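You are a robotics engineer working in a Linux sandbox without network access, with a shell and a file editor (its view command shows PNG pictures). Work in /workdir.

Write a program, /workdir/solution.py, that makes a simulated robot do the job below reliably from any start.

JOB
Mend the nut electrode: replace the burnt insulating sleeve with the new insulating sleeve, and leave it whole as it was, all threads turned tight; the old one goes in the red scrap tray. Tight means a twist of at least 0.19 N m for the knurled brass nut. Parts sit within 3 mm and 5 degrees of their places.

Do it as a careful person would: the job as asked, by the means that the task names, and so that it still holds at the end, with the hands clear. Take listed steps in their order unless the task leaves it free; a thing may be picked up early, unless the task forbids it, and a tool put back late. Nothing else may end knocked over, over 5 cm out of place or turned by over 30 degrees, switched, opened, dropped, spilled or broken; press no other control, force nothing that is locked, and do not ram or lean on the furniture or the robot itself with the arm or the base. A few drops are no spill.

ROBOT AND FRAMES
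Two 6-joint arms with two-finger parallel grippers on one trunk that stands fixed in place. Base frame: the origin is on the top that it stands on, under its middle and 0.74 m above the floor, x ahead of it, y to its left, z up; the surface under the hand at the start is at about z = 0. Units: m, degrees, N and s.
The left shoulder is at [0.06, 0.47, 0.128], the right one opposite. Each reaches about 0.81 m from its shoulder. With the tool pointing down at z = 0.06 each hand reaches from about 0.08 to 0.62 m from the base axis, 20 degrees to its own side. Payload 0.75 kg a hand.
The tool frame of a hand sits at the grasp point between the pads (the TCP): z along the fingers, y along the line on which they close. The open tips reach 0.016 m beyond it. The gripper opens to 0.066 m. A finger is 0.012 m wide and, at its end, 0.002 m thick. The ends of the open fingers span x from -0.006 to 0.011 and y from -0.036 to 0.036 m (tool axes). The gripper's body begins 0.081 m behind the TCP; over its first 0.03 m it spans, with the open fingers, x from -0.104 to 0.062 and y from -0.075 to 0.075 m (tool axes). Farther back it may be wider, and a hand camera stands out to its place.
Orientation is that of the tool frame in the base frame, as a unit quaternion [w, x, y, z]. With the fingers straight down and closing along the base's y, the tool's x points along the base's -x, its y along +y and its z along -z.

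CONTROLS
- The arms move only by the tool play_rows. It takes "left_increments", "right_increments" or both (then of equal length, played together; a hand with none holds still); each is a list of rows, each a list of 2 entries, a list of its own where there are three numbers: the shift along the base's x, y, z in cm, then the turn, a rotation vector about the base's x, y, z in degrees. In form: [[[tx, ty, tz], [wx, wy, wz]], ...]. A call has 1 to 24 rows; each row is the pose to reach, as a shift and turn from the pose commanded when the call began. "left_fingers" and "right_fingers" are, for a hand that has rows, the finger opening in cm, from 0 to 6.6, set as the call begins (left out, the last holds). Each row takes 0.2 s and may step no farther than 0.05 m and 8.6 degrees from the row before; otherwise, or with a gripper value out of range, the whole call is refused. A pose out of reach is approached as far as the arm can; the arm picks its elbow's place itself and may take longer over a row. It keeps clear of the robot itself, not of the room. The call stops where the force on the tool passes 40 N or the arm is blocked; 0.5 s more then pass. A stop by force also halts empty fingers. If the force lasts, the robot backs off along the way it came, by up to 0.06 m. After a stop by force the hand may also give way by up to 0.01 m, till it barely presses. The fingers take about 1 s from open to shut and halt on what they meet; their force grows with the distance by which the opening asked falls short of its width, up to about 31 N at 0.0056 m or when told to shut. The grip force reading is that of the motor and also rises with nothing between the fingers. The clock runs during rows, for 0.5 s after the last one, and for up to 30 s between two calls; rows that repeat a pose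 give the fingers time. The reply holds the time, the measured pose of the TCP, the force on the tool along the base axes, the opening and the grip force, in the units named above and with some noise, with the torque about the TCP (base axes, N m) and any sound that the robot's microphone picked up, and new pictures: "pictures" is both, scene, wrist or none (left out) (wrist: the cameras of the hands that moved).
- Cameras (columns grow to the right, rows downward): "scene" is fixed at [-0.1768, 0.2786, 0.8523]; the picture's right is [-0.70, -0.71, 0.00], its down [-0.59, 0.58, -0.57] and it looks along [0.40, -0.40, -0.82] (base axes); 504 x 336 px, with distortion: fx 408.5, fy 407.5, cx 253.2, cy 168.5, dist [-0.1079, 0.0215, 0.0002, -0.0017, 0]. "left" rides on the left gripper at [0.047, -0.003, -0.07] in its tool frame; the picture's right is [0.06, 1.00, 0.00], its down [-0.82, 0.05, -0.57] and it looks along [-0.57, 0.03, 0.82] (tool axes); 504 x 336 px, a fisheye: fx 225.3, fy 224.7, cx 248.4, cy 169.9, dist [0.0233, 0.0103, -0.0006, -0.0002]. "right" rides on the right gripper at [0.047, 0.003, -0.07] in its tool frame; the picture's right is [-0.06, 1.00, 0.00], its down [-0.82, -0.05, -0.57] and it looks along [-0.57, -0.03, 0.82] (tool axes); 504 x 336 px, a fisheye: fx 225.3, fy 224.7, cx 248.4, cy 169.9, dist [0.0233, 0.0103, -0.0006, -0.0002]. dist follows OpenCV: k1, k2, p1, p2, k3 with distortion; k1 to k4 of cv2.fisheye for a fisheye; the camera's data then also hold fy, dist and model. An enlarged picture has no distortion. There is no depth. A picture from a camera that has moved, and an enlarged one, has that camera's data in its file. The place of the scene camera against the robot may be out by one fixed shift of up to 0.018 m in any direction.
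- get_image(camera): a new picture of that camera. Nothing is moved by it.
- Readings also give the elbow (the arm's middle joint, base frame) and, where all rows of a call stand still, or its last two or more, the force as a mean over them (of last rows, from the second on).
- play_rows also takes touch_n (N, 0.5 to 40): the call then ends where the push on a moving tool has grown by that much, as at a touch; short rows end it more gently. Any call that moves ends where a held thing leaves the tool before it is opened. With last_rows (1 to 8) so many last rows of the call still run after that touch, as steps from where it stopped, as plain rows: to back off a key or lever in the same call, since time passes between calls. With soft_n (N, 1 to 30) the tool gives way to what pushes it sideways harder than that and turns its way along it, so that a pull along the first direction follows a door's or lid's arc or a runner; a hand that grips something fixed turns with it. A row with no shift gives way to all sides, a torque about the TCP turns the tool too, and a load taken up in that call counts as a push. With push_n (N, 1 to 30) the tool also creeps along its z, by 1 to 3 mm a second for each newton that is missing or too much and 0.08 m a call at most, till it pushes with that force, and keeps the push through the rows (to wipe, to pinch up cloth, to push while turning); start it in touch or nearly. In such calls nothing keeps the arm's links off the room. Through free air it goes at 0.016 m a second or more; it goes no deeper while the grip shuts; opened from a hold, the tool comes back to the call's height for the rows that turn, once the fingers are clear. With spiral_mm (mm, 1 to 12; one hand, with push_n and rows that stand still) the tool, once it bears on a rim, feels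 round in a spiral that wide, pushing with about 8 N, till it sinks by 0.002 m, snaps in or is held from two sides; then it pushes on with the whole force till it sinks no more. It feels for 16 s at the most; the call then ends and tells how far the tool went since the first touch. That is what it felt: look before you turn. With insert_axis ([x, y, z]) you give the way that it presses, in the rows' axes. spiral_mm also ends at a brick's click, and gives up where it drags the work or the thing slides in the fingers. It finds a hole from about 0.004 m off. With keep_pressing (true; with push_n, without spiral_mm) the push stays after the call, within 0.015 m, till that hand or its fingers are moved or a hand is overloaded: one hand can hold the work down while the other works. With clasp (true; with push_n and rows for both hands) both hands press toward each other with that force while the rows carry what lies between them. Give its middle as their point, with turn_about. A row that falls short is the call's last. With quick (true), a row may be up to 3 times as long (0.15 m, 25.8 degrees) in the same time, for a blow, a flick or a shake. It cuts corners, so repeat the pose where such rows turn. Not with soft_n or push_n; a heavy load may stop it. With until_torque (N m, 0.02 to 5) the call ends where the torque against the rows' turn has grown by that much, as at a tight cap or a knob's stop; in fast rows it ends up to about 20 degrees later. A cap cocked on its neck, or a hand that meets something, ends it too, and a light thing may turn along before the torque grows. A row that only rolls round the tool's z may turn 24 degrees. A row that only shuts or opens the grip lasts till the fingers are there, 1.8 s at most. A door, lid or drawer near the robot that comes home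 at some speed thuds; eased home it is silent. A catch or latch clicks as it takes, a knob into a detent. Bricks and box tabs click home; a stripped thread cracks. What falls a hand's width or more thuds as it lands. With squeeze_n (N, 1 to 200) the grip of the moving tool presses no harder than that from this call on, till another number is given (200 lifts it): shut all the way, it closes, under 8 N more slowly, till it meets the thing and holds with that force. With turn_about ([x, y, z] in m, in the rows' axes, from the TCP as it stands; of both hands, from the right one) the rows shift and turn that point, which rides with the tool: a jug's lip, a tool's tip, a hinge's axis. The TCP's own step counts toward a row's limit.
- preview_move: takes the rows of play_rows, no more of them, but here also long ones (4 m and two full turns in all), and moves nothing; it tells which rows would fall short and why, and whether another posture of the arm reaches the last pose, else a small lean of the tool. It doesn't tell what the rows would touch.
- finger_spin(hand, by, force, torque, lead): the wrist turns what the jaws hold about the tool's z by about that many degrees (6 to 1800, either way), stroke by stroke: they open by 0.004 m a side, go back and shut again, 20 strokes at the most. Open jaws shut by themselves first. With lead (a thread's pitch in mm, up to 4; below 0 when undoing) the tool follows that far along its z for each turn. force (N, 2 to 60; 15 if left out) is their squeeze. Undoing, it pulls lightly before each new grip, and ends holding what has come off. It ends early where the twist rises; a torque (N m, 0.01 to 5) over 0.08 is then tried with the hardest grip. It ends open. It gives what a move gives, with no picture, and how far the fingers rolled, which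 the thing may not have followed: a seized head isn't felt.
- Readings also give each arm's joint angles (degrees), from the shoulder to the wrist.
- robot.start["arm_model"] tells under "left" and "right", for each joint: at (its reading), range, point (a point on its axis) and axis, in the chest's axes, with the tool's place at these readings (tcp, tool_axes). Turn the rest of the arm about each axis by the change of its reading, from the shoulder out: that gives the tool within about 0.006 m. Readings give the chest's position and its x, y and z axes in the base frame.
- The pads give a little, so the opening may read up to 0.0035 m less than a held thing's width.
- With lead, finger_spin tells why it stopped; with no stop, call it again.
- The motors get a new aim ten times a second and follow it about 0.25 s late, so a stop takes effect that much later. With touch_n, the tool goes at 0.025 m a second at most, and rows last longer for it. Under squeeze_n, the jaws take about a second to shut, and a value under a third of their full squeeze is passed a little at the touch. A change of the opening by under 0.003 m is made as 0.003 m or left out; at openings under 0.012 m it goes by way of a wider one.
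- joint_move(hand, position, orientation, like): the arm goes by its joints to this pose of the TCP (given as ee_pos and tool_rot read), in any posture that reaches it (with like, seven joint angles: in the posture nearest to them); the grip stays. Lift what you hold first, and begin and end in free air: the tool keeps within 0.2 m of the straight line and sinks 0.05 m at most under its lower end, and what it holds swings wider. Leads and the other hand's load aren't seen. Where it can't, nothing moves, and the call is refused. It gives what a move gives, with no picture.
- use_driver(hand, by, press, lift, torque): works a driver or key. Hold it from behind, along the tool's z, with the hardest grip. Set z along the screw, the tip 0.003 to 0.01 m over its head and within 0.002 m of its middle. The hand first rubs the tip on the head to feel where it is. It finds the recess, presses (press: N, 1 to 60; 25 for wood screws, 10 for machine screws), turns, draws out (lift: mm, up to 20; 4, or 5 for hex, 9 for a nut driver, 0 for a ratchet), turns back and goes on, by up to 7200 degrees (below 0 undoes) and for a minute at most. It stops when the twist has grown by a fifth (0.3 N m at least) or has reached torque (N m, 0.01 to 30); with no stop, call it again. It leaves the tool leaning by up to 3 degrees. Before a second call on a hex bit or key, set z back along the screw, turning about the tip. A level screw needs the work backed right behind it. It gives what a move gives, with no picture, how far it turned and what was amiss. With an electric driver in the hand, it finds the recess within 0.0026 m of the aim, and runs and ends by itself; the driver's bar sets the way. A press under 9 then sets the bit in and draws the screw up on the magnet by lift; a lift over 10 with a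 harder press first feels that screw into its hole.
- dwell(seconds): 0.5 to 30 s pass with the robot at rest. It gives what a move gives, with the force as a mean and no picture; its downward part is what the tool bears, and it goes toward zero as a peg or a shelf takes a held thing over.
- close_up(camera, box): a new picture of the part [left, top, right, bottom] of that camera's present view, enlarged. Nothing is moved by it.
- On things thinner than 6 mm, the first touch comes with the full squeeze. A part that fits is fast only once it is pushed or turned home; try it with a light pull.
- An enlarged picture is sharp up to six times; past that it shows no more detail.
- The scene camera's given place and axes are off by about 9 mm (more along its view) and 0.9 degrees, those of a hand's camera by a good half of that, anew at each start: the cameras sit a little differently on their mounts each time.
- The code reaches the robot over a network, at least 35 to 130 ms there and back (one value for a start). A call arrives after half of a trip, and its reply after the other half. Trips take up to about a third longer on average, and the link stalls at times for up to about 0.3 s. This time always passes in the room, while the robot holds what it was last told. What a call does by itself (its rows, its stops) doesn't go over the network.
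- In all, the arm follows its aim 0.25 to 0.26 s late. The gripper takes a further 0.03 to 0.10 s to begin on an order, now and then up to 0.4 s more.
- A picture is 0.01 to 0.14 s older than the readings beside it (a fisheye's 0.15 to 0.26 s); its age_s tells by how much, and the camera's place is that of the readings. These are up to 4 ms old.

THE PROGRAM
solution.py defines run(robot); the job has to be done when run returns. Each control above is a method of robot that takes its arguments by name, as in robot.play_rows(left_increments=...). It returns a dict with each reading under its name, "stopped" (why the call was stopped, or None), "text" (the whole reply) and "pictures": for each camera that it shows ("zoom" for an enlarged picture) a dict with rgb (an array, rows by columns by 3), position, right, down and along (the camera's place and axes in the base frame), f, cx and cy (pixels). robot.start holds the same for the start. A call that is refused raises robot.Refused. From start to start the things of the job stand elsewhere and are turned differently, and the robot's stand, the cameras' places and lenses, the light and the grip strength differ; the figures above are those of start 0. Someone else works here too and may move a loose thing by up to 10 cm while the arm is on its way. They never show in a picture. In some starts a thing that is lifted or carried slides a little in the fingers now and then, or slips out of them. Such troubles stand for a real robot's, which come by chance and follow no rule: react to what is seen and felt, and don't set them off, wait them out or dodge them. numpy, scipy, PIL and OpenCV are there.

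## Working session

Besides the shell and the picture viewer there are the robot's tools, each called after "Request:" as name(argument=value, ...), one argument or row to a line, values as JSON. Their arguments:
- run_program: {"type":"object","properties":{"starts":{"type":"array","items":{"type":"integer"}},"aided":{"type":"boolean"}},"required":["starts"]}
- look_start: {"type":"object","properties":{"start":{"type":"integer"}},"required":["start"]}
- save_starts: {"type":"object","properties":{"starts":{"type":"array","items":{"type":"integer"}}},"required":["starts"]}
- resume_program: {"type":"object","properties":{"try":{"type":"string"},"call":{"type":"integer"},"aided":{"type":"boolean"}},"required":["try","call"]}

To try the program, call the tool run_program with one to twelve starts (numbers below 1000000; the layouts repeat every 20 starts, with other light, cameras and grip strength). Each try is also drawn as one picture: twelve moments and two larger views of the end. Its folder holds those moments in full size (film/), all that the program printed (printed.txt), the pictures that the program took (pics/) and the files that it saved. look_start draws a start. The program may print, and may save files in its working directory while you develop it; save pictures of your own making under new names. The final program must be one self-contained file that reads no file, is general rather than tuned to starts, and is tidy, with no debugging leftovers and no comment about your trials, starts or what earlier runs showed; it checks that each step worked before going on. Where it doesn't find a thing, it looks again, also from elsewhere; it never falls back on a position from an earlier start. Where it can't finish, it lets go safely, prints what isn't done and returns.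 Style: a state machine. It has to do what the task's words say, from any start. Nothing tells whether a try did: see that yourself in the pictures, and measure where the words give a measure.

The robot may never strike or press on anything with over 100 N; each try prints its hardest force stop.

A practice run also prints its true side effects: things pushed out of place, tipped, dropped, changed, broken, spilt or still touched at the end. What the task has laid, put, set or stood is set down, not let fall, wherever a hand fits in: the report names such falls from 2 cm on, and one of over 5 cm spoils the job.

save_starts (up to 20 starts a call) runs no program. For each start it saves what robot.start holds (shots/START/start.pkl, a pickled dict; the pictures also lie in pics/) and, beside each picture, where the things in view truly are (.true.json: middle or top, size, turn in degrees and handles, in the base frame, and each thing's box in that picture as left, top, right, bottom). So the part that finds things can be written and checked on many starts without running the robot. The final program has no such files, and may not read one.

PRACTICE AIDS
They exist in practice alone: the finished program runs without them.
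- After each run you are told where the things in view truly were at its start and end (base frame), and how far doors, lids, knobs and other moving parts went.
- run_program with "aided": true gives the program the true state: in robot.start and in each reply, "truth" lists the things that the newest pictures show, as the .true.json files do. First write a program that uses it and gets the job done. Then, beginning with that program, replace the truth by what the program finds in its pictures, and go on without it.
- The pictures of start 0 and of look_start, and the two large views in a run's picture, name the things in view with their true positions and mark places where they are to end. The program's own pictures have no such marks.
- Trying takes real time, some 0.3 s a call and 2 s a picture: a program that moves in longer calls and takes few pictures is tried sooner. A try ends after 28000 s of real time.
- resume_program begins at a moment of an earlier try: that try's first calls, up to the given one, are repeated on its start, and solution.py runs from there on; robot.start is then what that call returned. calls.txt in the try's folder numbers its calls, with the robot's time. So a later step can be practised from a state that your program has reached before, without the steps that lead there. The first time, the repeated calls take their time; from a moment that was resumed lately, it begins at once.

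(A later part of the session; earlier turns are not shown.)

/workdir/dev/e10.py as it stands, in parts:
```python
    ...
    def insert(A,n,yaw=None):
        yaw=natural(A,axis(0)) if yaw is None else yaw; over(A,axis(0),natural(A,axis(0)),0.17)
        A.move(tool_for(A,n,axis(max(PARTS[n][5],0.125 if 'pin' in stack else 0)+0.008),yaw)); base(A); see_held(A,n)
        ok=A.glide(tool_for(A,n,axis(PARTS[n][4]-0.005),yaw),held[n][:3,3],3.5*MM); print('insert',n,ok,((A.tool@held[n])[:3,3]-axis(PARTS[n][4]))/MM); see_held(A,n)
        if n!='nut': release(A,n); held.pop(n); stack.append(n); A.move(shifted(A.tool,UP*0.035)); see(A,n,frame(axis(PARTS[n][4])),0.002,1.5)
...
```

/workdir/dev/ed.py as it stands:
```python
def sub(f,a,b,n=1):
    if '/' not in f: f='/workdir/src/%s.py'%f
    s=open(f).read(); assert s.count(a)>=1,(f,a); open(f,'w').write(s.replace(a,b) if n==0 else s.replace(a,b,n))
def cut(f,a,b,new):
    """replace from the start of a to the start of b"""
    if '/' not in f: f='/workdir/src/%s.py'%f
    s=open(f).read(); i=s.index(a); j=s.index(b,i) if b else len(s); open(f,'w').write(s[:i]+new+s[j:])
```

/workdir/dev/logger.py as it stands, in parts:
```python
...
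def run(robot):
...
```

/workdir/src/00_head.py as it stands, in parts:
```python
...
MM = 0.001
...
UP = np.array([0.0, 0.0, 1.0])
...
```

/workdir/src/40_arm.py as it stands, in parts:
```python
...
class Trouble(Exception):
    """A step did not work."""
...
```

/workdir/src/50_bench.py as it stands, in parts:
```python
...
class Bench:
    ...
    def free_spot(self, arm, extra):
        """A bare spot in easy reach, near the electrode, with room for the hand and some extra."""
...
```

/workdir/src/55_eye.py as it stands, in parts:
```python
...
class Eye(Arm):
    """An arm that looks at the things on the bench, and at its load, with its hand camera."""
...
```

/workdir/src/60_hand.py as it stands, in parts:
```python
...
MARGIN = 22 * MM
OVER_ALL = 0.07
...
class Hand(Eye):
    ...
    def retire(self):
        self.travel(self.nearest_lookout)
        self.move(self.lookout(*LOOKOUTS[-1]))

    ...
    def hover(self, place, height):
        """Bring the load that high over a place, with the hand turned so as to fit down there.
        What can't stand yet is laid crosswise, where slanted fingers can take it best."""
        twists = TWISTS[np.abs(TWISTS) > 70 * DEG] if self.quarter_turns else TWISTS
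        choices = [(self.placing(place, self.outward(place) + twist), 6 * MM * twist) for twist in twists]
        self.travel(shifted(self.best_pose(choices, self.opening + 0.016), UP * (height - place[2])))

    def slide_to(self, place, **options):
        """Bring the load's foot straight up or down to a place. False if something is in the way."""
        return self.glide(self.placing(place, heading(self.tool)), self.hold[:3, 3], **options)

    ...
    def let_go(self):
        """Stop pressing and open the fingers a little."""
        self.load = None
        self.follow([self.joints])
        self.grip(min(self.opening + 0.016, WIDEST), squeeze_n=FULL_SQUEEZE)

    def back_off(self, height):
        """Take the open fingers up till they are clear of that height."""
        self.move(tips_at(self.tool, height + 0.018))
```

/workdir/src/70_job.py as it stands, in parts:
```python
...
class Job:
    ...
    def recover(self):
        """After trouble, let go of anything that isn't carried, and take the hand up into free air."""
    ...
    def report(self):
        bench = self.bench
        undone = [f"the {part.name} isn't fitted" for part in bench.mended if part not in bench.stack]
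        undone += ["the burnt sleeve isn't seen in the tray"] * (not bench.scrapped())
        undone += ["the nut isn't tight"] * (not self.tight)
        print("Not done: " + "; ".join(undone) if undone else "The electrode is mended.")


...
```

```bash
cd /workdir && cat src/55_eye.py src/60_hand.py
```

```text
# ---------------------------------------------------------------- looking

PADS = np.array([3.5, 0, 11.4]) * MM
TIPS = np.array([0, 0, 16.4]) * MM
FAIR_FIT, GOOD_FIT, CLEAN_FIT = 0.45, 0.58, 0.8
SHORTLIST = 12


class Eye(Arm):
    """An arm that looks at the things on the bench, and at its load, with its hand camera."""

    def __init__(self, robot, side, bench):
        super().__init__(robot, side, bench.calibration)
        self.bench = bench
        self.load, self.hold = None, None
        self.tint = None

    def zoom(self, points, margin=6):
        """An enlarged picture from the hand camera that holds these points."""
        pixels = self.lens.project(carry(inverse(self.camera), points))
        low = np.clip(pixels.min(0) - margin, 0, self.lens.size - 40)
        high = np.clip(pixels.max(0) + margin, low + 40, self.lens.size)
        reply = self.robot.close_up(camera=self.side, box=[int(v) for v in np.r_[low, high]])
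        return View(reply["pictures"]["zoom"])

    def scan(self):
        view = View(self.robot.get_image(camera=self.side)["pictures"][self.side])
        scan = Scan(view, self.camera, self.tint)
        self.tint = scan.tint
        return scan

    def solids(self, but=()):
        """The fingers, the load, the electrode's base and the things on the bench, in the camera frame."""
        back, tool = inverse(self.camera), inverse(self.mount)
        solids = [(finger_shapes(self.opening), tool), (BASE, back @ self.calibration.electrode)]
        solids += [(thing.shapes, back @ pose) for thing, pose in self.bench.placed(self.bench.tray)]
        if self.load:
            solids.append((self.load.shapes, tool @ self.hold))
        return [(shapes, pose) for shapes, pose in solids if shapes not in but]

    def in_sight(self, points):
        """Which points are in the picture, with nothing known before them."""
        points = carry(inverse(self.camera), points)
        return self.lens.inside(self.lens.project(points)) & ~hidden_by(self.solids(), points)

    # ---- calibrating

    def measure_fingers(self):
        """Calibrate the camera's mount on the fingers."""
        tips = [(x, side * (self.opening / 2 + 0.012), z)
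                for x, z in ((0.01, 0.018), (-0.01, -0.005)) for side in (1, -1)]
        view, guess = self.zoom(carry(self.tool, tips), 14), inverse(self.mount)
        fit = best_of(fit_model(view, finger_shapes(self.opening), guess, spread(8 * MM, 0.5 * DEG),
                                search=0.014, start=shifted(guess, unit(guess[:3, 3]) * depth * MM))
                      for depth in range(-24, 25, 4))
        if fit.support > CLEAN_FIT:
            self.calibration.update(lambda: inverse(self.mount), fit)
        return fit.support > CLEAN_FIT

    def measure_base(self, guess, search, tilts):
        """Calibrate the arm on the electrode's base. False if it does not show there."""
        corners = [(x * MM, y * MM, 0.01) for x, y in rectangle(47, 62)]
        outline = np.vstack([corners, drum(0.02 + search, 0.05, 0.1)])
        view, guess = self.zoom(carry(guess, outline), 6 + search / MM), inverse(self.camera) @ guess
        stack = [(part.shapes, frame(UP * part.seat)) for part in self.bench.stack]
        others = self.solids([BASE] + [shapes for shapes, _ in stack])
        trust = spread(0.01 + search, 2 * DEG + np.ptp(tilts) * DEG)
        fit = best_of(fit_model(view, BASE, guess, trust, others, search, riders=stack,
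                                start=guess @ frame(axes=turn([a * DEG, b * DEG, 0])))
                      for a in tilts for b in tilts)
        if fit.support > GOOD_FIT:
            self.calibration.loosen(self.slot)
            self.calibration.update(lambda: inverse(self.camera) @ self.calibration.electrode, fit)
        return fit.support > GOOD_FIT

    def find_base(self):
        """Look for the electrode's blue base from where the hand is, and calibrate the arm on it."""
        blobs = [blob for blob in self.scan().blobs("blue") if 0.003 < blob.area(PLATE[2]) < 0.02]
        for blob in sorted(blobs, key=lambda blob: -blob.bordered)[:3]:
            middle, _, along = blob.rectangle(PLATE[2])
            guess = frame(middle, turn(UP * (along % np.pi - np.pi / 2)))
            self.calibration.suppose(guess)
            if self.measure_base(guess, 0.015, (-4, 0, 4)):
                return True
        return False

    def recalibrate(self, roughly=False):
        """Calibrate the arm anew on the electrode's base, from near by."""
        searches = [(0.003, (0,))] * (not roughly) + [(0.018, (-2, 0, 2))]
        if not any(self.measure_base(self.calibration.electrode, *search) for search in searches):
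            raise Trouble("the electrode's base doesn't show")

    # ---- measuring

    def match(self, thing, guesses, search, tilt, depth):
        """The best fit of a thing to a picture of the poses in which it may be. Of many poses only the
        likeliest are fitted, and since one may fit by chance, it has to hide what is behind it."""
        outline, many = thing.outline(search + 0.012 * (thing.knurl > 0)), len(guesses) > SHORTLIST
        view = self.zoom(np.vstack([carry(guess, outline) for guess in guesses]))
        back, others = inverse(self.camera), self.solids([thing.shapes])
        trust = spread([search, search, depth], tilt, back[:3, :3])
        guesses = [back @ guess for guess in guesses]
        if many:
            guesses.sort(key=lambda guess: -aligned(view, thing.shapes, guess, others, search).support)
        fit = best_of(fit_model(view, thing.shapes, guess, trust, others, search, knurl=thing.knurl)
                      for guess in guesses[:SHORTLIST])
        doubt = max(shown_through(view, (thing.shapes, fit.pose), others) - 0.4, 0) if many else 0
        pose = self.camera @ fit.pose
        return Fit(frame(pose[:3, 3], swing(UP, pose[:3, 2])), fit.support - doubt)

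    def measure(self, thing, guess, search, tilt=0.4 * DEG, depth=1.5 * MM, rises=()):
        """A thing's pose near a guess, or None. If it fits poorly there, it is tried leaning as well,
        at each of the rises (mm)."""
        fit = self.match(thing, [shifted(guess, UP * k * depth) for k in (-1.3, 0, 1.3)], search, tilt, depth)
        if fit.support < GOOD_FIT and rises:
            guesses = [shifted(pose, UP * rise * MM) for pose in thing.tilted(guess, 27) for rise in rises]
            leaning = self.match(thing, guesses, max(search, 8 * MM), 5 * DEG, 3 * MM)
            fit = leaning if leaning.support > max(fit.support + 0.1, GOOD_FIT) else fit
        return fit.pose if fit.support > FAIR_FIT else None

    def locate(self, thing, search):
        """Measure a thing where it is taken to be, and note and return its pose."""
        guess, fitted = self.bench.pose_of(thing), thing in self.bench.stack
        loosely = {} if upright(guess) else {"tilt": 8 * DEG, "depth": 3 * MM}
        seen = self.measure(thing, guess, search, rises=() if fitted else (0, 5), **loosely)
        if seen is None:
            raise Missing(thing)
        pose = straightened(seen, (seen if loosely else guess)[2, 3])
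        thing.pose = None if fitted else pose
        return pose

    def measure_load(self):
        """See how the load sits in the fingers now; it may have slid down or swung between the pads."""
        seen = self.measure(self.load, self.tool @ self.hold, 2 * MM, 1.5 * DEG, rises=range(-20, 6, 5))
        if seen is None:
            raise Trouble(f"the {self.load.name} doesn't show in the fingers")
        self.hold = inverse(self.tool) @ seen

    # ---- finding

    def strays(self, thing, scan):
        """The patches of a thing's colour and size that nothing known accounts for, likeliest first."""
        bench, height, ranked = self.bench, thing.height / 2, []
        size = 2 * thing.radius * np.hypot(1.5 * thing.radius, 0.6 * thing.height)
        for blob in scan.blobs(thing.colour):
            middle = blob.middle(height)
            if (blob.bordered > 0.25 and bench.room_at(middle) > 0 and blob.area(height) < 6 * size
                    and (thing.pose is None or flat_distance(middle, thing.pose[:3, 3]) < 0.14)):
                unexplained = self.in_sight(blob.points(bench.floor(middle) + MM))
                if unexplained.mean() > 0.4:
                    blob.rays = blob.rays[unexplained]
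                    ranked.append((abs(np.log(blob.area(height) / size)), blob))
        ranked.sort(key=lambda entry: entry[0] - entry[1].bordered)
        return [blob for misfit, blob in ranked if misfit < 1.3][:3]

    def find(self, thing, scan, fallen):
        """The pose of a thing that shows where it was not known to be, or None."""
        bench = self.bench
        if thing is bench.tray:
            return self.find_tray(scan)
        holstered = self.find_at_holder() if thing is bench.pin else None
        if holstered is not None:
            return holstered
        for blob in self.strays(thing, scan):
            floor = bench.floor(blob.middle(thing.height / 2))
            guesses = [shifted(rest, blob.middle(floor + carry(rest, thing.middle)[2]) + UP * floor)
                       for rest in thing.rests(thing.tips * fallen)]
            leeway = (12 * MM, 5 * DEG, 4 * MM) if fallen else (8 * MM, 0.4 * DEG, 3 * MM)
            fit = self.match(thing, guesses, *leeway)
            if fit.support > (GOOD_FIT if fallen else FAIR_FIT):
                return straightened(fit.pose, floor)
        return None

    def find_at_holder(self):
        """The pin's pose if it stands in or on its holder and was not known to be there, or None."""
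        pin, holder = self.bench.pin, self.bench.holder
        if holder.pose is None or not self.in_sight([carry(holder.pose, UP * 0.045)])[0]:
            return None
        if pin.pose is not None and flat_distance(pin.pose[:3, 3], holder.pose[:3, 3]) < 0.01:
            return None
        stands = [shifted(holder.pose, UP * height) for height in (HOLDER_FLOOR, holder.height)]
        fit = self.match(pin, stands, 8 * MM, 0.4 * DEG, 1.5 * MM)
        return stands[int(fit.pose[2, 3] > 0.012)] if fit.support > GOOD_FIT else None

    def find_tray(self, scan):
        for blob in scan.blobs("red"):
            middle, sides, along = blob.rectangle(self.bench.tray.height / 2)
            steep = blob.rays[:, 2].max() < -0.5
            if 0.095 < sides[0] < 0.145 and 0.115 < sides[1] < 0.165 and blob.bordered > 0.4 and steep:
                return frame(middle, turn(UP * along))
        return None

    def find_on_electrode(self, part):
        """The pose of a part that has come to rest on the electrode, seated or cocked, or None."""
        guesses = [pose for height in np.arange(part.seat, self.bench.top() + 0.005, 0.008)
                   for pose in part.tilted(frame(self.bench.axis(height)), 27)]
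        fit = self.match(part, guesses, 8 * MM, 6 * DEG, 5 * MM)
        return fit.pose if fit.support > GOOD_FIT else None

    def look_round(self, fallen=()):
        """Look for the loose things in a new picture, and for the fallen ones in any pose.
        True if one of them shows in a new place."""
        bench, scan, news = self.bench, self.scan(), False
        if self.tool[2, 3] > 0.25:
            bench.note_table(scan)
        for thing in bench.things:
            tipped = thing in fallen if thing.pose is None else not upright(thing.pose)
            pose = None if thing in bench.stack + [self.load] else self.find(thing, scan, tipped)
            if pose is not None:
                moved = np.inf if thing.pose is None else flat_distance(pose[:3, 3], thing.pose[:3, 3])
                news |= moved > max(0.02, thing.radius / 2)
                thing.pose = pose
                bench.chart()
        return news

    def glance(self):
        """Make sure that nothing has been moved, before the hand goes down among the things."""
        if self.look_round():
            raise Trouble("something has been moved")


# ---------------------------------------------------------------- handling

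WIDEST = 0.066
FULL_SQUEEZE = 200
MARGIN = 22 * MM
OVER_ALL = 0.07
TWISTS = np.arange(-105, 106, 15) * DEG
STEEPEST = 45 * DEG
LOOKOUT_HEIGHT = 0.32
LOOKOUTS = [(0.33, 65, 0), (0.33, 42, 85), (0.33, 35, 0), (0.31, 85, -40), (0.41, 62, -70), (0.41, 62, 70),
            (0.36, 15, 0)]


def pinching(place, yaw, slant):
    """The tool pose with the pads at a place and the fingers slanted toward the camera's heading."""
    return pointing_down(place, yaw) @ frame(axes=turn([0, -slant, 0])) @ frame(-PADS)


def same_grasp(a, b):
    return np.linalg.norm(carry(a, PADS) - carry(b, PADS)) < 6 * MM and abs(a[:3, 1] @ b[:3, 1]) > 0.94


def tips_at(tool, height):
    return shifted(tool, UP * (height - carry(tool, TIPS)[2]))


class Hand(Eye):
    """An arm that gets about the bench and handles the things on it."""

    def __init__(self, robot, side, bench):
        super().__init__(robot, side, bench)
        self.blocked = []

    def play(self, aims, fingers=None, **options):
        super().play(aims, fingers, **options)
        if self.load and not self.holds(self.load):
            raise Trouble(f"the {self.load.name} has slipped from the fingers")

    def holds(self, part):
        return abs(self.opening - part.width) < 3.5 * MM

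    # ---- getting about

    def lookout(self, reach, inward, twist=0):
        """A pose high over the table, so many degrees round from straight ahead toward the middle."""
        angle = -np.sign(self.chain.shoulder[1]) * DEG
        place = self.chain.shoulder + reach * level(inward * angle)
        return pointing_down(np.r_[place[:2], LOOKOUT_HEIGHT], (inward + twist) * angle)

    @property
    def nearest_lookout(self):
        return self.lookout(0.33, abs(self.outward(self.tool[:3, 3])) / DEG)

    def retire(self):
        self.travel(self.nearest_lookout)
        self.move(self.lookout(*LOOKOUTS[-1]))

    def gaps(self, tool, opening, posts):
        """The room round the hand and its load, and lastly the room under the gripper's body."""
        points = hand_points(opening)
        body = carry(tool, points[points[:, 2] < -0.055])
        if self.load:
            points = np.vstack([points, carry(self.hold, self.load.outline())])
        return np.r_[self.bench.gaps(carry(tool, points), posts), body[:, 2].min()]

    def drawn_in(self, pose):
        """The pose, nearer to the shoulder."""
        place = pose[:3, 3]
        return shifted(pose, level(self.outward(place)) * min(0.3 - self.reach(place), 0))

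    def routes(self, goal):
        """Ways to a pose as lists of poses: higher and higher, and then drawn in as well."""
        ends = self.tool, goal
        for detour in (False, True):
            for height in np.arange(min(pose[2, 3] for pose in ends), LOOKOUT_HEIGHT + 0.02, 0.015):
                up, over = (shifted(pose, UP * max(height - pose[2, 3], 0)) for pose in ends)
                route = [up] + [self.drawn_in(up), self.drawn_in(over)] * detour + [over]
                yield [pose for pose, last in zip(route, [ends[0]] + route)
                       if min(np.abs(pose - other).max() for other in (last, goal)) > 4 * MM] + [goal]

    def travel(self, goal, **options):
        """Go to a pose by the first way that keeps clear of everything, or else by the clearest.
        The room that is lacking at its ends may be lacking near them only."""
        opening, posts, ways = max(self.opening, options.get("fingers", 0)), self.bench.posts(), []
        ends = self.tool, goal
        at_ends = np.minimum(np.min([self.gaps(end, opening, posts) for end in ends], 0), MARGIN)
        for route in self.routes(goal):
            stops = [self.joints_for(pose) for pose in route]
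            if any(stop is None for stop in stops):
                continue
            lacks = np.zeros(len(at_ends))
            for joints in np.vstack([np.linspace(a, b, 14) for a, b in zip([self.joints] + stops, stops)]):
                tool = self.chain.pose(joints + self.offsets)
                away = min(flat_distance(tool[:3, 3], end[:3, 3]) for end in ends)
                wanted = np.maximum(at_ends, np.minimum(at_ends + 0.3 * away, MARGIN / 2))
                lacks = np.maximum(lacks, wanted - self.gaps(tool, opening, posts))
            ways.append((lacks.sum(), stops))
            if lacks.sum() < 3 * MM:
                break
        if not ways:
            raise Trouble(f"the {self.side} hand can't reach {goal[:3, 3].round(3)}")
        for stop in min(ways, key=lambda way: way[0] + MM * len(way[1]))[1]:
            self.sweep(stop, **options)

    def rise(self, height):
        self.move(shifted(self.tool, UP * height))

    def best_pose(self, choices, opening, but=None):
        """Of some (tool pose, drawback) choices, the pose in reach that leaves the hand most room."""
        posts, costs = self.bench.posts(but), []
        for tool, drawback in choices:
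            if all(self.joints_for(shifted(tool, UP * rise)) is not None for rise in (0, 0.06)):
                lacks = np.maximum(30 * MM - self.gaps(tool, opening, posts), 0)
                costs.append(((lacks ** 2).sum() + drawback ** 2, tool))
        if not costs:
            raise Trouble(f"the {self.side} hand can't reach {choices[0][0][:3, 3].round(3)}")
        return min(costs, key=lambda entry: entry[0])[1]

    # ---- taking

    def grasps(self, part, pose, goal):
        """The (tool pose, drawback) choices for taking a part that is to go to a goal. Far out the
        fingers slant outward, and they slant with a part that leans, so that it can be stood up.
        A part that lies hemmed in can be taken by either end, to be laid elsewhere."""
        pinch, slant = carry(pose, UP * part.pinch), min(lean(pose), STEEPEST)
        around = [(self.outward(pinch) + twist, 6 * MM * abs(twist)) for twist in TWISTS]
        if upright(pose):
            far = max(self.reach(place) + 0.4 * (place[2] + part.pinch) for place in (pose[:3, 3], goal))
            slant = np.interp(far, [0.56, 0.6], [0, 10 * DEG])
            return [(pinching(pinch, yaw, slant), drawback) for yaw, drawback in around]
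        if lean(pose) > 165 * DEG:
            ways = [(yaw, slant, drawback) for yaw, drawback in around]
        else:
            ways = [(bearing(-side * pose[:3, 2]), side * slant, 0) for side in (1, -1)]
        ends = carry(pose, [UP * 9 * MM, UP * (part.height - 9 * MM)]) if abs(pose[2, 2]) < 0.5 else []
        places = [(pinch, 26 * MM * slant / STEEPEST)] + [(end, 30 * MM) for end in ends]
        choices = [(pinching(place, yaw, 0), drawback + more) for yaw, _, drawback in ways
                   for place, more in places]
        return choices + [(pinching(pinch, yaw, slant), drawback) for yaw, slant, drawback in ways]

    def reach_for(self, part, goal):
        """Bring the open fingers round a part, going by a close look at it. Returns its pose.
        Grasps that were found blocked are shunned."""
        bench, pose = self.bench, self.bench.pose_of(part)
        wide = min(part.width + 0.024, WIDEST)
        opening = wide if upright(pose) else part.width + 0.012
        choices = [(tool, drawback + 0.05 * sum(same_grasp(tool, other) for other in self.blocked))
                   for tool, drawback in self.grasps(part, pose, goal)]
        grasp = self.best_pose(choices, opening, part)
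        if part not in bench.stack:
            self.travel(tips_at(grasp, max(OVER_ALL, part.span(pose)[1] + MARGIN)), fingers=wide)
            self.glance()
        for _ in range(3):
            self.travel(tips_at(grasp, part.span(pose)[1] + 0.014), fingers=wide)
            if part in bench.stack:
                self.recalibrate()
            pose = self.locate(part, 2 * MM if part in bench.stack else 20 * MM)
            grasp = min((tool for tool, _ in self.grasps(part, pose, goal)),
                        key=lambda tool: np.linalg.norm(step_between(grasp, tool)))
            if flat_distance(self.tool[:3, 3], grasp[:3, 3]) < 5 * MM:
                break
        if opening < wide:
            self.grip(opening)
        self.glide(grasp, PADS)
        if self.tool[2, 3] - grasp[2, 3] > 4 * MM:
            self.blocked.append(grasp)
            raise Trouble(f"the fingers met something on the way down to the {part.name}")
        return pose

    def shut_on(self, part, pose):
        self.grip(0.0, squeeze_n=FULL_SQUEEZE)
        if not self.holds(part):
            raise Missing(part)
        self.load, self.hold = part, inverse(self.tool) @ pose
        self.hold[1, 3] = 0.0

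    def draw_out(self, place, height):
        """Draw the load up a shaft at a place till its foot is seen to be that high."""
        for _ in range(4):
            if self.foot[2] < height and not self.slide_to(np.r_[place[:2], height + 2 * MM], force=7.0):
                raise Trouble(f"the {self.load.name} sticks")
            self.measure_load()
            if self.foot[2] > height - 2 * MM:
                return
        raise Trouble(f"the {self.load.name} keeps sliding in the fingers")

    # ---- putting

    @property
    def askew(self):
        """How far the load's top leans from the line of the fingers toward the camera."""
        return np.arctan2(self.hold[0, 2], -self.hold[2, 2])

    @property
    def quarter_turns(self):
        """How the load can be put down as it is held: 0 is upright, 1 or -1 lying, 2 or -2 upturned."""
        return np.sign(self.askew) * ((abs(self.askew) + 35 * DEG) // (90 * DEG))

    @property
    def foot(self):
        """The place under the load's foot, at the height of its lowest point."""
        pose = self.tool @ self.hold
        return np.r_[pose[:2, 3], self.load.span(pose)[0]]

    def placing(self, place, yaw):
        """The tool pose that has the load at rest with its foot at a place."""
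        tool, angle = pointing_down((0, 0, 0), yaw), self.quarter_turns * np.pi / 2
        axis = carry(tool, [np.sin(angle), 0, -np.cos(angle)])
        tool = frame(axes=swing((tool @ self.hold)[:3, 2], axis) @ tool[:3, :3])
        pose = tool @ self.hold
        return shifted(tool, place - np.r_[pose[:2, 3], self.load.span(pose)[0]])

    def hover(self, place, height):
        """Bring the load that high over a place, with the hand turned so as to fit down there.
        What can't stand yet is laid crosswise, where slanted fingers can take it best."""
        twists = TWISTS[np.abs(TWISTS) > 70 * DEG] if self.quarter_turns else TWISTS
        choices = [(self.placing(place, self.outward(place) + twist), 6 * MM * twist) for twist in twists]
        self.travel(shifted(self.best_pose(choices, self.opening + 0.016), UP * (height - place[2])))

    def slide_to(self, place, **options):
        """Bring the load's foot straight up or down to a place. False if something is in the way."""
        return self.glide(self.placing(place, heading(self.tool)), self.hold[:3, 3], **options)

    def lower_to(self, place, within):
        """Lower the load till it bears on something. True if that is at the height of this place."""
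        if self.slide_to(place - UP * 12 * MM):
            raise Trouble(f"the {self.load.name} finds nothing to bear on")
        if self.foot[2] - place[2] > within:
            self.measure_load()
        return self.foot[2] - place[2] < within

    def set_down(self, place):
        if not self.lower_to(place, 6 * MM):
            raise Trouble(f"the {self.load.name} met something on the way down")

    def press_home(self, seat):
        """Lower the load onto its seat, wiggling it in where it catches."""
        for radius in np.array([0, 0.8, 1.2, 1.6, 2.0]) * DEG:
            if radius:
                self.wiggle(radius)
            if self.lower_to(seat, 3.5 * MM):
                return
        raise Trouble(f"the {self.load.name} doesn't go home")

    def let_go(self):
        """Stop pressing and open the fingers a little."""
        self.load = None
        self.follow([self.joints])
        self.grip(min(self.opening + 0.016, WIDEST), squeeze_n=FULL_SQUEEZE)

    def back_off(self, height):
        """Take the open fingers up till they are clear of that height."""
        self.move(tips_at(self.tool, height + 0.018))
```

```bash
cd /workdir && cat src/70_job.py; cat mk.sh
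```

```text
# ---------------------------------------------------------------- the job

STROKE = 320 * DEG
TIGHT_TWIST = 0.27
FARTHEST = 0.57
ASKEW = 22 * DEG
TRIES = 8


class Job:
    """The state machine. Each state is a method that returns the next state, or None at the end."""

    def __init__(self, robot):
        self.robot, self.bench = robot, Bench()
        self.hands = [Hand(robot, side, self.bench) for side in SIDES]
        self.asleep, self.uncalibrated = list(self.hands), list(self.hands)
        self.hand, self.part = self.hands[0], None
        self.tight, self.inspected = True, False

    def run(self):
        state, tries = self.choose, Counter()
        while state:
            tries[state, self.part] += state != self.choose
            if tries[state, self.part] > TRIES:
                state = self.finish
            try:
                state = state()
            except (Trouble, self.robot.Refused) as trouble:
                print(f"{state.__name__}: {trouble}")
                if isinstance(trouble, Missing):
                    self.bench.forget(trouble.thing)
                state = self.report if state == self.finish else self.recover

    def choose(self):
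        """Pick the next step from what is where."""
        bench = self.bench
        if self.uncalibrated:
            return self.wake if self.asleep else self.calibrate
        if self.missing():
            return self.search
        if self.hand.load:
            self.part = self.hand.load
            return self.destination()
        if bench.loose_on_top():
            self.part = bench.loose_on_top()
            return self.pick_up
        if bench.old in bench.stack:
            self.part = bench.stack[-1]
            return self.unscrew if self.part is bench.nut else self.take_off
        if bench.nut in bench.stack and not self.tight:
            self.part = bench.nut
            return self.tighten
        self.part = self.wanted_next() if bench.scrapped() else bench.old
        if self.part:
            return self.pick_up
        return self.finish if self.inspected else self.inspect

    def destination(self):
        """The state that puts the load where it belongs now, as far as the hand can."""
        bench, hand = self.bench, self.hand
        if hand.load is bench.old and hand.reach(bench.tray.pose[:3, 3]) < FARTHEST:
            return self.scrap
        if hand.load is self.wanted_next() and abs(hand.askew) < ASKEW:
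            return self.fit
        if hand.load is bench.pin and hand.reach(bench.holder.pose[:3, 3]) < FARTHEST:
            return self.park if hand.quarter_turns else self.holster
        return self.park

    def missing(self):
        return [thing for thing in self.bench.things
                if self.bench.pose_of(thing) is None and thing is not self.hand.load]

    def wanted_next(self):
        """The part that belongs on the electrode next, once the burnt sleeve is out."""
        stack, mended = self.bench.stack, self.bench.mended
        return mended[len(stack)] if stack == mended[:len(stack)] != mended else None

    def use(self, hand):
        """Make this the working hand, with the other one out of the way."""
        if hand is not self.hand:
            self.hand.retire()
            self.hand = hand
            hand.move(hand.lookout(*LOOKOUTS[0]))
        return hand

    def hand_for(self, *places):
        """The hand with least far to stretch for these places; the working one if there is little in it."""
        stretches = [hand.reach(places).max() - 0.015 * (hand is self.hand) for hand in self.hands]
        return self.use(self.hands[np.argmin(stretches)])

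    # ---- states: finding out what is where

    def wake(self):
        """Draw a hand back out of the other's way."""
        hand = self.hand = self.asleep[0]
        hand.anchor()
        hand.move(hand.nearest_lookout)
        hand.move(hand.lookout(*LOOKOUTS[-1]))
        self.asleep.remove(hand)
        return self.choose

    def calibrate(self):
        """Find the electrode with one hand, calibrate that hand on it, and survey its side of the table."""
        hand, bench = self.use(self.uncalibrated[0]), self.bench
        for lookout in LOOKOUTS:
            hand.move(hand.lookout(*lookout))
            hand.grip(0.04)
            if hand.measure_fingers():
                break
        else:
            raise Trouble(f"the {hand.side} fingers don't show")
        for lookout in LOOKOUTS:
            hand.move(hand.lookout(*lookout), fingers=WIDEST)
            if hand.find_base():
                break
        else:
            raise Trouble("the electrode is nowhere to be seen")
        outward = hand.outward(bench.axis())
        above = bench.axis(bench.top() + 0.05) - level(outward) * max(hand.reach(bench.axis()) - 0.52, 0)
        for twist in (-55 * DEG, 55 * DEG):
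            hand.move(pointing_down(above, outward + twist))
            hand.recalibrate(roughly=True)
        for lookout in LOOKOUTS[:3]:
            hand.move(hand.lookout(*lookout))
            hand.look_round()
        self.uncalibrated.remove(hand)
        return self.choose

    def search(self):
        """Look for what is missing: on the electrode, and then from more and more places."""
        for part in filter(self.bench.goes_on_top, self.missing()):
            if not self.hand.load and self.on_electrode(part):
                return self.choose
        hands = sorted(self.hands, key=lambda hand: hand is not self.hand)
        for hand in hands[:1] if self.hand.load else hands:
            self.use(hand).travel(hand.nearest_lookout, **({} if hand.load else {"fingers": WIDEST}))
            for lookout in [hand.nearest_lookout] + [hand.lookout(*lookout) for lookout in LOOKOUTS]:
                hand.move(lookout)
                hand.look_round(self.missing())
                if not self.missing():
                    return self.choose
        raise Trouble("can't find the " + " and the ".join(thing.name for thing in self.missing()))

    def on_electrode(self, part):
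        """See whether a missing part has come to rest on the electrode, and note how."""
        bench, hand = self.bench, self.hand_for(self.bench.axis())
        over = pointing_down(bench.axis(), hand.outward(bench.axis()))
        hand.travel(tips_at(over, bench.top() + part.height + 0.014), fingers=WIDEST)
        hand.recalibrate()
        seen = part.pose = hand.find_on_electrode(part)
        if seen is not None and lean(seen) < 5 * DEG and flat_distance(seen[:3, 3], bench.axis()) < 4 * MM:
            if part.seat - 3 * MM < seen[2, 3] < bench.rest(part)[2] + 2.5 * MM:
                bench.put_on(part)
        return seen is not None

    def inspect(self):
        """Look the tray and the burnt sleeve up afresh, so that the end is judged by what is there."""
        self.hand_for(self.bench.tray.pose[:3, 3])
        self.bench.forget(self.bench.tray)
        self.bench.forget(self.bench.old)
        self.inspected = True
        return self.choose

    # ---- states: taking apart

    def take_off(self):
        """Take hold of the top part on the electrode."""
        bench, part = self.bench, self.part
        holder = {bench.pin: bench.holder, bench.old: bench.tray}.get(part)
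        goal = holder.pose[:3, 3] if holder else bench.axis()
        hand = self.hand_for(bench.axis(), goal)
        hand.shut_on(part, hand.reach_for(part, goal))
        return self.lift_clear

    def lift_clear(self):
        """Draw the held part straight up off the electrode."""
        bench, hand, part = self.bench, self.hand, self.part
        bench.forget(part)
        if part is not bench.old:
            hand.measure_load()
        guides = [below.seat + below.height for below in bench.stack if below is not bench.pin]
        if part is bench.head:
            guides.append(bench.top() - 0.008)
        hand.draw_out(bench.axis(), max([BODY_TOP] + guides) + 2 * MM)
        hand.move(hand.placing(bench.axis(bench.top() + MARGIN), heading(hand.tool)))
        return self.choose

    def unscrew(self):
        """Turn the nut stroke by stroke till it lifts off its thread."""
        bench, nut = self.bench, self.bench.nut
        hand = self.hand_for(bench.axis())
        height, self.tight = self.nut_height(), False
        for _ in range(8):
            self.grip_nut(-STROKE / 2, height)
            hand.roll(20 * DEG)
            hand.roll(STROKE - 20 * DEG)
            height = min(height + THREAD_PITCH * STROKE / (2 * np.pi), nut.seat + THREAD_LENGTH)
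            if height > nut.seat + 0.6 * THREAD_LENGTH and hand.slide_to(bench.axis(hand.foot[2] + 7 * MM)):
                return self.lift_clear
            hand.let_go()
        raise Trouble("the nut doesn't come off")

    def nut_height(self):
        """Bring the open fingers over the nut, and see how high on its thread it stands."""
        bench, hand, nut = self.bench, self.hand, self.bench.nut
        hand.travel(pointing_down(bench.axis(0.115), hand.outward(bench.axis())), fingers=0.06)
        hand.recalibrate()
        seen = hand.measure(nut, frame(bench.axis(nut.seat + THREAD_LENGTH / 2)), 2 * MM, depth=3 * MM)
        if seen is None:
            raise Missing(nut)
        return np.clip(seen[2, 3], nut.seat, nut.seat + THREAD_LENGTH)

    def grip_nut(self, roll, height):
        """Grip the nut at this height on its thread, with the wrist at this angle."""
        bench, hand = self.bench, self.hand
        hand.roll(roll - hand.rolled)
        goal = pointing_down(bench.axis(height + bench.nut.pinch + PADS[2]), heading(hand.tool))
        if hand.tool[2, 3] > goal[2, 3] + 6 * MM:
            hand.glide(goal, TIPS)
        hand.settle(goal, TIPS)
        hand.shut_on(bench.nut, frame(bench.axis(height)))

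    # ---- states: putting aside

    def park(self):
        """Put the load on a free spot of the table."""
        hand = self.hand
        spot = self.bench.free_spot(hand, 0.06 * (abs(hand.askew) > ASKEW))
        hand.hover(spot, OVER_ALL)
        hand.measure_load()
        hand.glance()
        hand.hover(spot, MARGIN)
        hand.set_down(spot)
        return self.leave(0.0)

    def leave(self, floor):
        """Let go of the load, and see that it stays where it was put."""
        hand, part = self.hand, self.part
        part.pose = straightened(hand.tool @ hand.hold, floor)
        hand.let_go()
        hand.back_off(part.span(part.pose)[1])
        hand.locate(part, 5 * MM)
        return self.choose

    def holster(self):
        """Stand the pin in its holder."""
        hand, holder = self.hand, self.bench.holder
        hand.hover(carry(holder.pose, UP * HOLDER_FLOOR), OVER_ALL)
        hand.glance()
        for _ in range(3):
            hand.hover(carry(holder.pose, UP * HOLDER_FLOOR), holder.height + MARGIN)
            hand.measure_load()
            if flat_distance(hand.foot, hand.locate(holder, 20 * MM)[:3, 3]) < 5 * MM:
                break
        hand.press_home(carry(holder.pose, UP * HOLDER_FLOOR))
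        return self.leave(HOLDER_FLOOR)

    def scrap(self):
        """Put the burnt sleeve in the tray."""
        hand, tray = self.hand, self.bench.tray
        middle = carry(tray.pose, UP * TRAY_INSIDE[2])
        spot = middle + level(hand.outward(middle)) * np.clip(0.3 - hand.reach(middle), 0, 0.03)
        hand.hover(spot, tray.height + MARGIN)
        hand.measure_load()
        around = spot + drum(0.02, 0, tray.height - spot[2])
        around = around[hand.in_sight(around)]
        over_tray = hand.scan().shows("red", around).sum() >= max(0.8 * len(around), 5)
        if not (over_tray and hand.lower_to(spot, 6 * MM)):
            raise Missing(tray)
        self.part.pose = straightened(hand.tool @ hand.hold, spot[2])
        hand.let_go()
        hand.back_off(self.part.height + spot[2])
        return self.choose

    # ---- states: putting together

    def pick_up(self):
        """Take a part from where it stands or lies."""
        bench, part = self.bench, self.part
        goal = bench.tray.pose[:3, 3] if part is bench.old else bench.rest(part)
        places = [part.pose[:3, 3], goal]
        direct = upright(part.pose) and any(hand.reach(places).max() < FARTHEST for hand in self.hands)
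        hand = self.hand_for(*places) if direct else self.hand_for(places[0])
        pose = hand.reach_for(part, goal)
        hand.shut_on(part, pose)
        if part is bench.loose_on_top():
            return self.lift_clear
        bench.forget(part)
        if part is bench.pin and upright(pose):
            hand.draw_out(pose[:3, 3], bench.holder.height + 2 * MM)
        hand.rise(MARGIN)
        return self.choose

    def fit(self):
        """Put the load in its place on the electrode."""
        bench, hand, part = self.bench, self.hand, self.part
        hand.hover(bench.rest(part), bench.top() + MARGIN)
        hand.recalibrate()
        hand.measure_load()
        hand.press_home(bench.rest(part))
        bench.put_on(part)
        hand.let_go()
        hand.back_off(bench.rest(part)[2] + part.height)
        seen = hand.measure(part, frame(bench.rest(part)), 2 * MM, 1.5 * DEG)
        if seen is None or np.linalg.norm(seen[:3, 3] - bench.rest(part)) > 3 * MM:
            raise Missing(part)
        return self.choose

    def tighten(self):
        """Run the nut down in steps shorter than the rise of the twist at its seat, and turn it tight."""
        bench, nut = self.bench, self.bench.nut
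        hand = self.hand_for(bench.axis())
        height, free, tight = self.nut_height(), [0.1] * 3, False
        for _ in range(8):
            self.grip_nut(STROKE / 2, height)
            hand.step(hand.tool, TIPS, -2 * MM)
            rises = [0.0]
            while not tight and hand.rolled > -STROKE / 2 and self.off_axis() < 5 * MM:
                running = len(rises) > 4 and rises[-1] < 0.09
                hand.roll(-(18 if running else 3) * DEG)
                rises.append(hand.twist - np.median(free))
                if running:
                    free.append(hand.twist)
                tight = len(rises) > 2 and max(np.mean(rises[-3:]), rises[-1] / 1.6) > TIGHT_TWIST
            height = max(height - THREAD_PITCH * (STROKE / 2 - hand.rolled) / (2 * np.pi), nut.seat)
            hand.let_go()
            if tight:
                break
        hand.rise(0.035)
        hand.roll(-hand.rolled)
        self.tight = tight and self.nut_height() < nut.seat + 2.5 * MM
        if not self.tight:
            raise Trouble("the nut isn't tight on its seat")
        return self.choose

    def off_axis(self):
        return flat_distance(carry(self.hand.tool, TIPS), self.bench.axis())

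    # ---- states: trouble, and the end

    def recover(self):
        """After trouble, let go of anything that isn't carried, and take the hand up into free air."""
        bench, hand = self.bench, self.hand
        clear = bench.top() + MARGIN if self.off_axis() < 0.05 else OVER_ALL
        carried = hand.load and hand.load not in bench.stack and hand.holds(hand.load)
        if carried and hand.foot[2] < clear:
            carried = hand.glide(shifted(hand.tool, UP * (clear - hand.foot[2])), PADS, force=12.0)
        if not carried:
            hand.let_go()
            hand.back_off(max(clear, hand.tool[2, 3] - 0.03))
        if hand.adrift:
            hand.travel(hand.nearest_lookout)
            hand.anchor()
        return self.choose

    def finish(self):
        """Put down whatever is still held, and take the hand away."""
        if self.hand.load:
            self.part = self.hand.load
            self.park()
        self.hand.retire()
        return self.report

    def report(self):
        bench = self.bench
        undone = [f"the {part.name} isn't fitted" for part in bench.mended if part not in bench.stack]
        undone += ["the burnt sleeve isn't seen in the tray"] * (not bench.scrapped())
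        undone += ["the nut isn't tight"] * (not self.tight)
        print("Not done: " + "; ".join(undone) if undone else "The electrode is mended.")


def run(robot):
    Job(robot).run()
#!/bin/sh
cd /workdir; cat src/*.py "$@" dev/logger.py > solution.py; python3 -m py_compile solution.py; date
```

```bash
cd /workdir && cat dev/logger.py dev/res.py dev/ed.py; ls; ls tries 2>/dev/null | tail -15
```

```text
import pickle, time, traceback, sys, copy
np.set_printoptions(precision=2, suppress=True, linewidth=170)
LOG=[]; SNAP={}; DEV={'note':{}}
TRUE={'burnt sleeve':'burnt insulating sleeve','new sleeve':'new insulating sleeve','guide pin':'black guide pin','copper head':'copper head','brass nut':'knurled brass nut','spatter ring':'white spatter ring','pin holder':'pin holder','scrap tray':'red scrap tray'}
def mmdeg(v): return np.r_[v[:3]*1000,v[3:]/DEG]
def extra(r): return [l for l in r['text'].split('\n') if l and not any(l.startswith(a) for a in ('time','left_','right_','chest','left joints','right joints','stops so','hardest'))]
class Logged:
    def __init__(s,robot):
        s._r=robot; s.start=robot.start; s.Refused=robot.Refused; s.truth={}; s.job=None; s.base=0; s.time=0
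        LOG.append(('start',{},robot.start,{})); s.see(robot.start)
    def see(s,r):
        for t in r.get('truth',[]): s.truth[t['name']]=t
        s.time=r.get('time',s.time)
    def __getattr__(s,name):
        f=getattr(s._r,name)
        def g(**k):
            j=s.job; pre={a.side:dict(camera=a.camera,tool=a.tool,mount=a.mount,joints=a.joints,aim=a.aim,opening=a.opening,load=a.load and a.load.name,hold=a.hold,tint=a.tint) for a in j.hands}
            r=f(**k); s.see(r)
            if extra(r) and name=='play_rows': say('   !',extra(r))
            LOG.append((name,copy.deepcopy(k),r,dict(pre,note=dict(DEV['note']),E=j.bench.calibration.electrode,state=DEV.get('state'),placed={t.name:p for t,p in j.bench.placed()})))
            return r
        return g
TRACE=open('trace.txt','w'); _print=print
def print(*a,**k): _print(*a,**k); _print(*a,file=TRACE,flush=True)
def say(*a): _print('%4d'%(len(LOG)-1+DEV['robot'].base),*a,file=TRACE,flush=True)
def truth(thing):
    t=DEV['robot'].truth.get(TRUE[thing.name]); return '' if not t else 'T %s z%s tilt %s yaw %s'%(t['centre'][:2],t.get('foot_top_z',[0])[0],t.get('tilt'),t.get('yaw'))
def wrap(cls,name,before=None,after=None):
    f=getattr(cls,name)
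    def g(self,*a,**k):
        c=before(self,*a,**k) if before else None
        r=f(self,*a,**k)
        if after: after(self,r,c,*a,**k)
        return r
    g.__name__=name; setattr(cls,name,g)
_best=best_of
def best_of(fits):
    f=_best(fits); DEV['fit']=f; return f
def _note(**k): DEV['note']=k
def _seen(h,r,c,t,gs,*a,**k):
    p=r.pose; g=min(gs,key=lambda g:np.linalg.norm(g[:3,3]-p[:3,3])+0.03*np.linalg.norm(g[:3,2]-p[:3,2])) if len(gs)!=3 else gs[1]
    say('   see' if r.support>FAIR_FIT else '   NOT see',t.name,'held' if h.load is t else '','%.2f'%r.support+('(%.2f)'%DEV['fit'].support if DEV['fit'].support>r.support else ''),'n%d'%len(gs) if len(gs)!=3 else '',(p[:3,3]-g[:3,3])*1000,'lean %.1f'%(lean(p)/DEG),'at',p[:3,3]*1000,truth(t))
wrap(Eye,'match',lambda h,t,g,*a,**k:_note(look=t.name,guess=g[len(g)//2],guesses=g[:30]),_seen)
wrap(Eye,'measure_base',lambda h,*a,**k:(_note(look='base'),inverse(h.camera)@h.calibration.electrode)[1],lambda h,r,c,*a,**k:say('   plate',h.side,'%.2f'%DEV['fit'].support,mmdeg(step_between(c,DEV['fit'].pose)),'E',h.bench.axis()[:2]*1000))
wrap(Eye,'measure_fingers',lambda h:_note(look='fingers'),lambda h,r,c:say('   fingers',h.side,'%.2f'%DEV['fit'].support))
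wrap(Eye,'find',None,lambda h,r,c,t,s,f:r is not None and say('   found',t.name,r[:3,3]*1000,'was',t.pose is not None and t.pose[:2,3]*1000,truth(t)))
wrap(Hand,'shut_on',None,lambda h,r,c,t,*a,**k:say('   shut',t.name,'%.1f'%(h.opening*1000),'hold',h.hold[:3,3]*1000,'askew %.0f'%(h.askew/DEG),'j',(h.joints/DEG).round()))
wrap(Hand,'best_pose',None,lambda h,r,c,f,o,but=None:say('   heading %.0f twist %.0f tilt %.0f'%(heading(r)/DEG,((heading(r)-h.outward(r[:3,3]))/DEG+180)%360-180,180-lean(r)/DEG),'gap %.0f room gap %.0f'%(h.gaps(r,o,h.bench.posts(but))[:-3].min()*1000,h.gaps(r,o,h.bench.posts(but))[-2]*1000),'at',(r[:3,3]*1000).round()))
wrap(Arm,'glide',lambda h,*a,**k:len(LOG),lambda h,r,c,g,p,*a,**k:say('   glide',r,len(LOG)-c,'miss',(carry(h.tool,p)-carry(g,p))*1000,'push',h.push))
wrap(Arm,'wiggle',lambda h,r:h.tool[2,3],lambda h,r,c,rad:say('   WIGGLE %.1f sank %.1f'%(rad/DEG,(c-h.tool[2,3])*1000),'push',h.push))
wrap(Arm,'roll',None,lambda h,r,c,a,**k:h.load and (abs(a)<10*DEG or abs(a)>19*DEG or h.twist>0.2) and say('   roll %.0f twist %.2f'%(a/DEG,h.twist),truth(h.load)))
def snapshot(j):
    r=j.robot; j.robot=None
    for h in j.hands: h.robot=None
    d=dict(bench=j.bench.__dict__,job=j.__dict__)
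    import io
    class P(pickle.Pickler):
        def reducer_override(s,o):
            if type(o).__module__==Job.__module__ and type(o).__name__ in globals() and not isinstance(o,type) and not callable(o): return (dict,({'__class__':type(o).__name__},),None,None,iter(o.__dict__.items()))
            return NotImplemented
    b=io.BytesIO(); P(b).dump(j); j.robot=r
    for h in j.hands: h.robot=r
    return b.getvalue()
def restore(data):
    memo={}
    def build(o):
        if id(o) in memo: return memo[id(o)]
        if isinstance(o,dict) and '__class__' in o:
            x=memo[id(o)]=object.__new__(globals()[o['__class__']]); x.__dict__.update({k:build(v) for k,v in o.items() if k!='__class__'}); return x
        if isinstance(o,list): x=memo[id(o)]=[]; x+=map(build,o); return x
        return o
    src=pickle.loads(data); return build(src)
STATES=[n for n,f in vars(Job).items() if callable(f) and f.__code__.co_argcount==1 and n not in ('run','missing','wanted_next','__init__','hand_for','off_axis','nut_height','destination')]
def _enter(n):
    def before(j):
        DEV['state']=n
        if n=='choose':
            SNAP[len(LOG)-1+j.robot.base]=snapshot(j)
        else: say('==',n,j.part and j.part.name,'t=%.0f'%j.robot.time)
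    return before
for _n in STATES: wrap(Job,_n,_enter(_n))
def run(robot):
    robot=DEV['robot']=Logged(robot); t0=time.time()
    try:
        if 'RESUME' in globals():
            import base64,zlib
            R=RESUME[min(RESUME,key=lambda t:abs(t-robot.start['time']))]; j=restore(zlib.decompress(base64.b64decode(R[1]))); robot.base=R[0]; j.robot=robot
            for h in j.hands: h.robot=robot
        else: j=Job(robot)
        robot.job=j
        for h in j.hands: h.lens.fields={}; h.blocked=getattr(h,'blocked',[])
        for t,u in zip(j.bench.things,Bench().things): t.__dict__.update({k:v for k,v in vars(u).items() if k!='pose'})
        if 'experiment' in globals(): experiment(j)
        else: j.run()
    except Exception: print(traceback.format_exc()[-700:])
    pickle.dump(LOG,open('log.pkl','wb')); pickle.dump(SNAP,open('snap.pkl','wb')); print('real time',round(time.time()-t0))
import pickle,sys,base64,zlib,re
if ':' not in sys.argv[1]: print(sorted(pickle.load(open(f'/workdir/runs/{sys.argv[1]}/snap.pkl','rb')))); sys.exit()
out={}
for a in sys.argv[1:]:
    run,c=a.split(':'); c=int(c); S=pickle.load(open(f'/workdir/runs/{run}/snap.pkl','rb')); L=pickle.load(open(f'/workdir/runs/{run}/log.pkl','rb'))
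    t=[r['time'] for _,_,r,_ in L[:c-min(S)+1] if 'time' in r][-1]; print(a,t,L[c-min(S)][0]); out[t]=(c,base64.b64encode(zlib.compress(S[c])).decode())
open('/tmp/res.py','w').write('RESUME=%r\n'%out)
def sub(f,a,b,n=1):
    if '/' not in f: f='/workdir/src/%s.py'%f
    s=open(f).read(); assert s.count(a)>=1,(f,a); open(f,'w').write(s.replace(a,b) if n==0 else s.replace(a,b,n))
def cut(f,a,b,new):
    """replace from the start of a to the start of b"""
    if '/' not in f: f='/workdir/src/%s.py'%f
    s=open(f).read(); i=s.index(a); j=s.index(b,i) if b else len(s); open(f,'w').write(s[:i]+new+s[j:])
__pycache__
dev
mk.sh
mont.py
pics
runs
shots
solution.py
src
start0
```

```bash
cd /workdir && python3 - <<'E'
import sys; sys.path.insert(0,'dev')
from ed import *
sub('70_job','''                state = self.finish
            try:''','''                state = self.give_up
            try:''')
sub('70_job','''                state = self.report if state == self.finish else self.recover
''','''                state = {self.give_up: self.finish, self.finish: self.report}.get(state, self.recover)
''')
cut('70_job','    def finish(self):','    def report(self):','''    def give_up(self):
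        """Get free, and set down by feel whatever is still held."""
        hand, part = self.hand, self.hand.load
        self.recover()
        if hand.load:
            spot = self.bench.free_spot(hand, 0.0)
            hand.hover(spot, MARGIN)
            hand.slide_to(spot - UP * 12 * MM)
            part.pose = hand.tool @ hand.hold
            hand.let_go()
            hand.back_off(OVER_ALL)
        return self.finish

    def finish(self):
        """Take the hand away."""
        self.hand.retire()
        return self.report

''')
E
ls runs | grep ^034; grep -n "==" runs/034_*194*/trace.txt | head -60; python3 dev/res.py $(ls runs | grep '^034.*194')
```

```text
034_start193
034_start194
034_start195
034_start196
034_start197
034_start198
034_start199
034_start200
034_start201
034_start205
034_start207
034_start212
1:   0 == wake None t=0
2:   3 == wake None t=7
3:   6 == calibrate None t=13
14:  27 == calibrate None t=45
22:  46 == take_off spatter ring t=77
28:  57 == lift_clear spatter ring t=90
32:  67 == park spatter ring t=99
38:  82 == unscrew brass nut t=113
61: 141 == lift_clear brass nut t=203
65: 151 == park brass nut t=212
72: 169 == take_off copper head t=238
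78: 184 == lift_clear copper head t=257
82: 201 == park copper head t=272
88: 217 == take_off guide pin t=288
94: 230 == lift_clear guide pin t=310
98: 240 == holster guide pin t=318
105: 260 == take_off burnt sleeve t=336
111: 273 == lift_clear burnt sleeve t=357
114: 281 == scrap burnt sleeve t=364
118: 299 == pick_up new sleeve t=384
123: 312 == fit new sleeve t=398
129: 330 == pick_up guide pin t=417
136: 354 == fit guide pin t=448
142: 372 == pick_up copper head t=465
150: 392 == fit copper head t=490
156: 421 == pick_up brass nut t=519
163: 437 == fit brass nut t=539
169: 464 == tighten brass nut t=569
207: 628 == pick_up spatter ring t=745
212: 642 == fit spatter ring t=760
218: 667 == inspect None t=784
219: 667 == search None t=784
224: 672 == finish None t=789
225: 674 == report None t=800
[0, 3, 6, 27, 46, 67, 82, 151, 169, 201, 217, 240, 260, 281, 299, 312, 330, 354, 372, 392, 421, 437, 464, 628, 642, 667, 672]
```

```bash
cd /workdir && cat > dev/x_giveup.py <<'E'
def experiment(j):
    def broken(self): raise Trouble("test: the load doesn't show")
    Eye.measure_load=broken
    j.run()
E
python3 dev/res.py 034_start194:392 && ./mk.sh /tmp/res.py dev/x_giveup.py
```

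```text
034_start194:392 490.5 play_rows
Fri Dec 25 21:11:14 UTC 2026
```

Request:
resume_program(
  try="034_start194",
  call=392,
  aided=true,
)

```text
start 194: the program ran to its end; ended at 526 s after 32 calls; force stops 0; side effects: none; picture: runs/035_start194/film.png
truly, at the start (base frame, m): new insulating sleeve middle [0.082, 0.006, 0.019], turned -145.0 degrees; black guide pin middle [0.3, -0.03, 0.096], turned -90.0 degrees; copper head middle [0.3, -0.03, 0.087], turned -90.0 degrees; white spatter ring middle [0.3, -0.03, 0.087], turned -90.0 degrees; knurled brass nut middle [0.3, -0.03, 0.07], turned -90.0 degrees; scrap top [0.202, -0.185, 0.004], turned -93.0 degrees; pin holder middle [0.32, 0.11, 0.011], turned -90.0 degrees; red scrap tray middle [0.202, -0.185, 0.015], turned -93.0 degrees; leaflet middle [0.512, -0.008, 0.133], turned -93.0 degrees
truly, at the end (base frame, m): new insulating sleeve middle [0.3, -0.03, 0.069], turned -79.0 degrees; black guide pin middle [0.301, -0.031, 0.096], turned -89.0 degrees; copper head middle [0.154, -0.067, 0.017], turned -72.0 degrees; white spatter ring middle [0.177, 0.001, 0.007], turned -61.0 degrees; knurled brass nut middle [0.325, -0.157, 0.01], turned 148.0 degrees; burnt insulating sleeve middle [0.192, -0.189, 0.023], turned -84.0 degrees; scrap top [0.202, -0.184, 0.004], turned -93.0 degrees; red scrap tray middle [0.202, -0.184, 0.015], turned -93.0 degrees; pin holder middle [0.32, 0.109, 0.011], turned -89.0 degrees; leaflet middle [0.512, -0.008, 0.133], turned -93.0 degrees
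fit: test: the load doesn't show
fit: test: the load doesn't show
fit: test: the load doesn't show
fit: test: the load doesn't show
fit: test: the load doesn't show
fit: test: the load doesn't show
fit: test: the load doesn't show
fit: test: the load doesn't show
Not done: the copper head isn't fitted; the brass nut isn't fitted; the spatter ring isn't fitted; the nut isn't tight
real time 37
```

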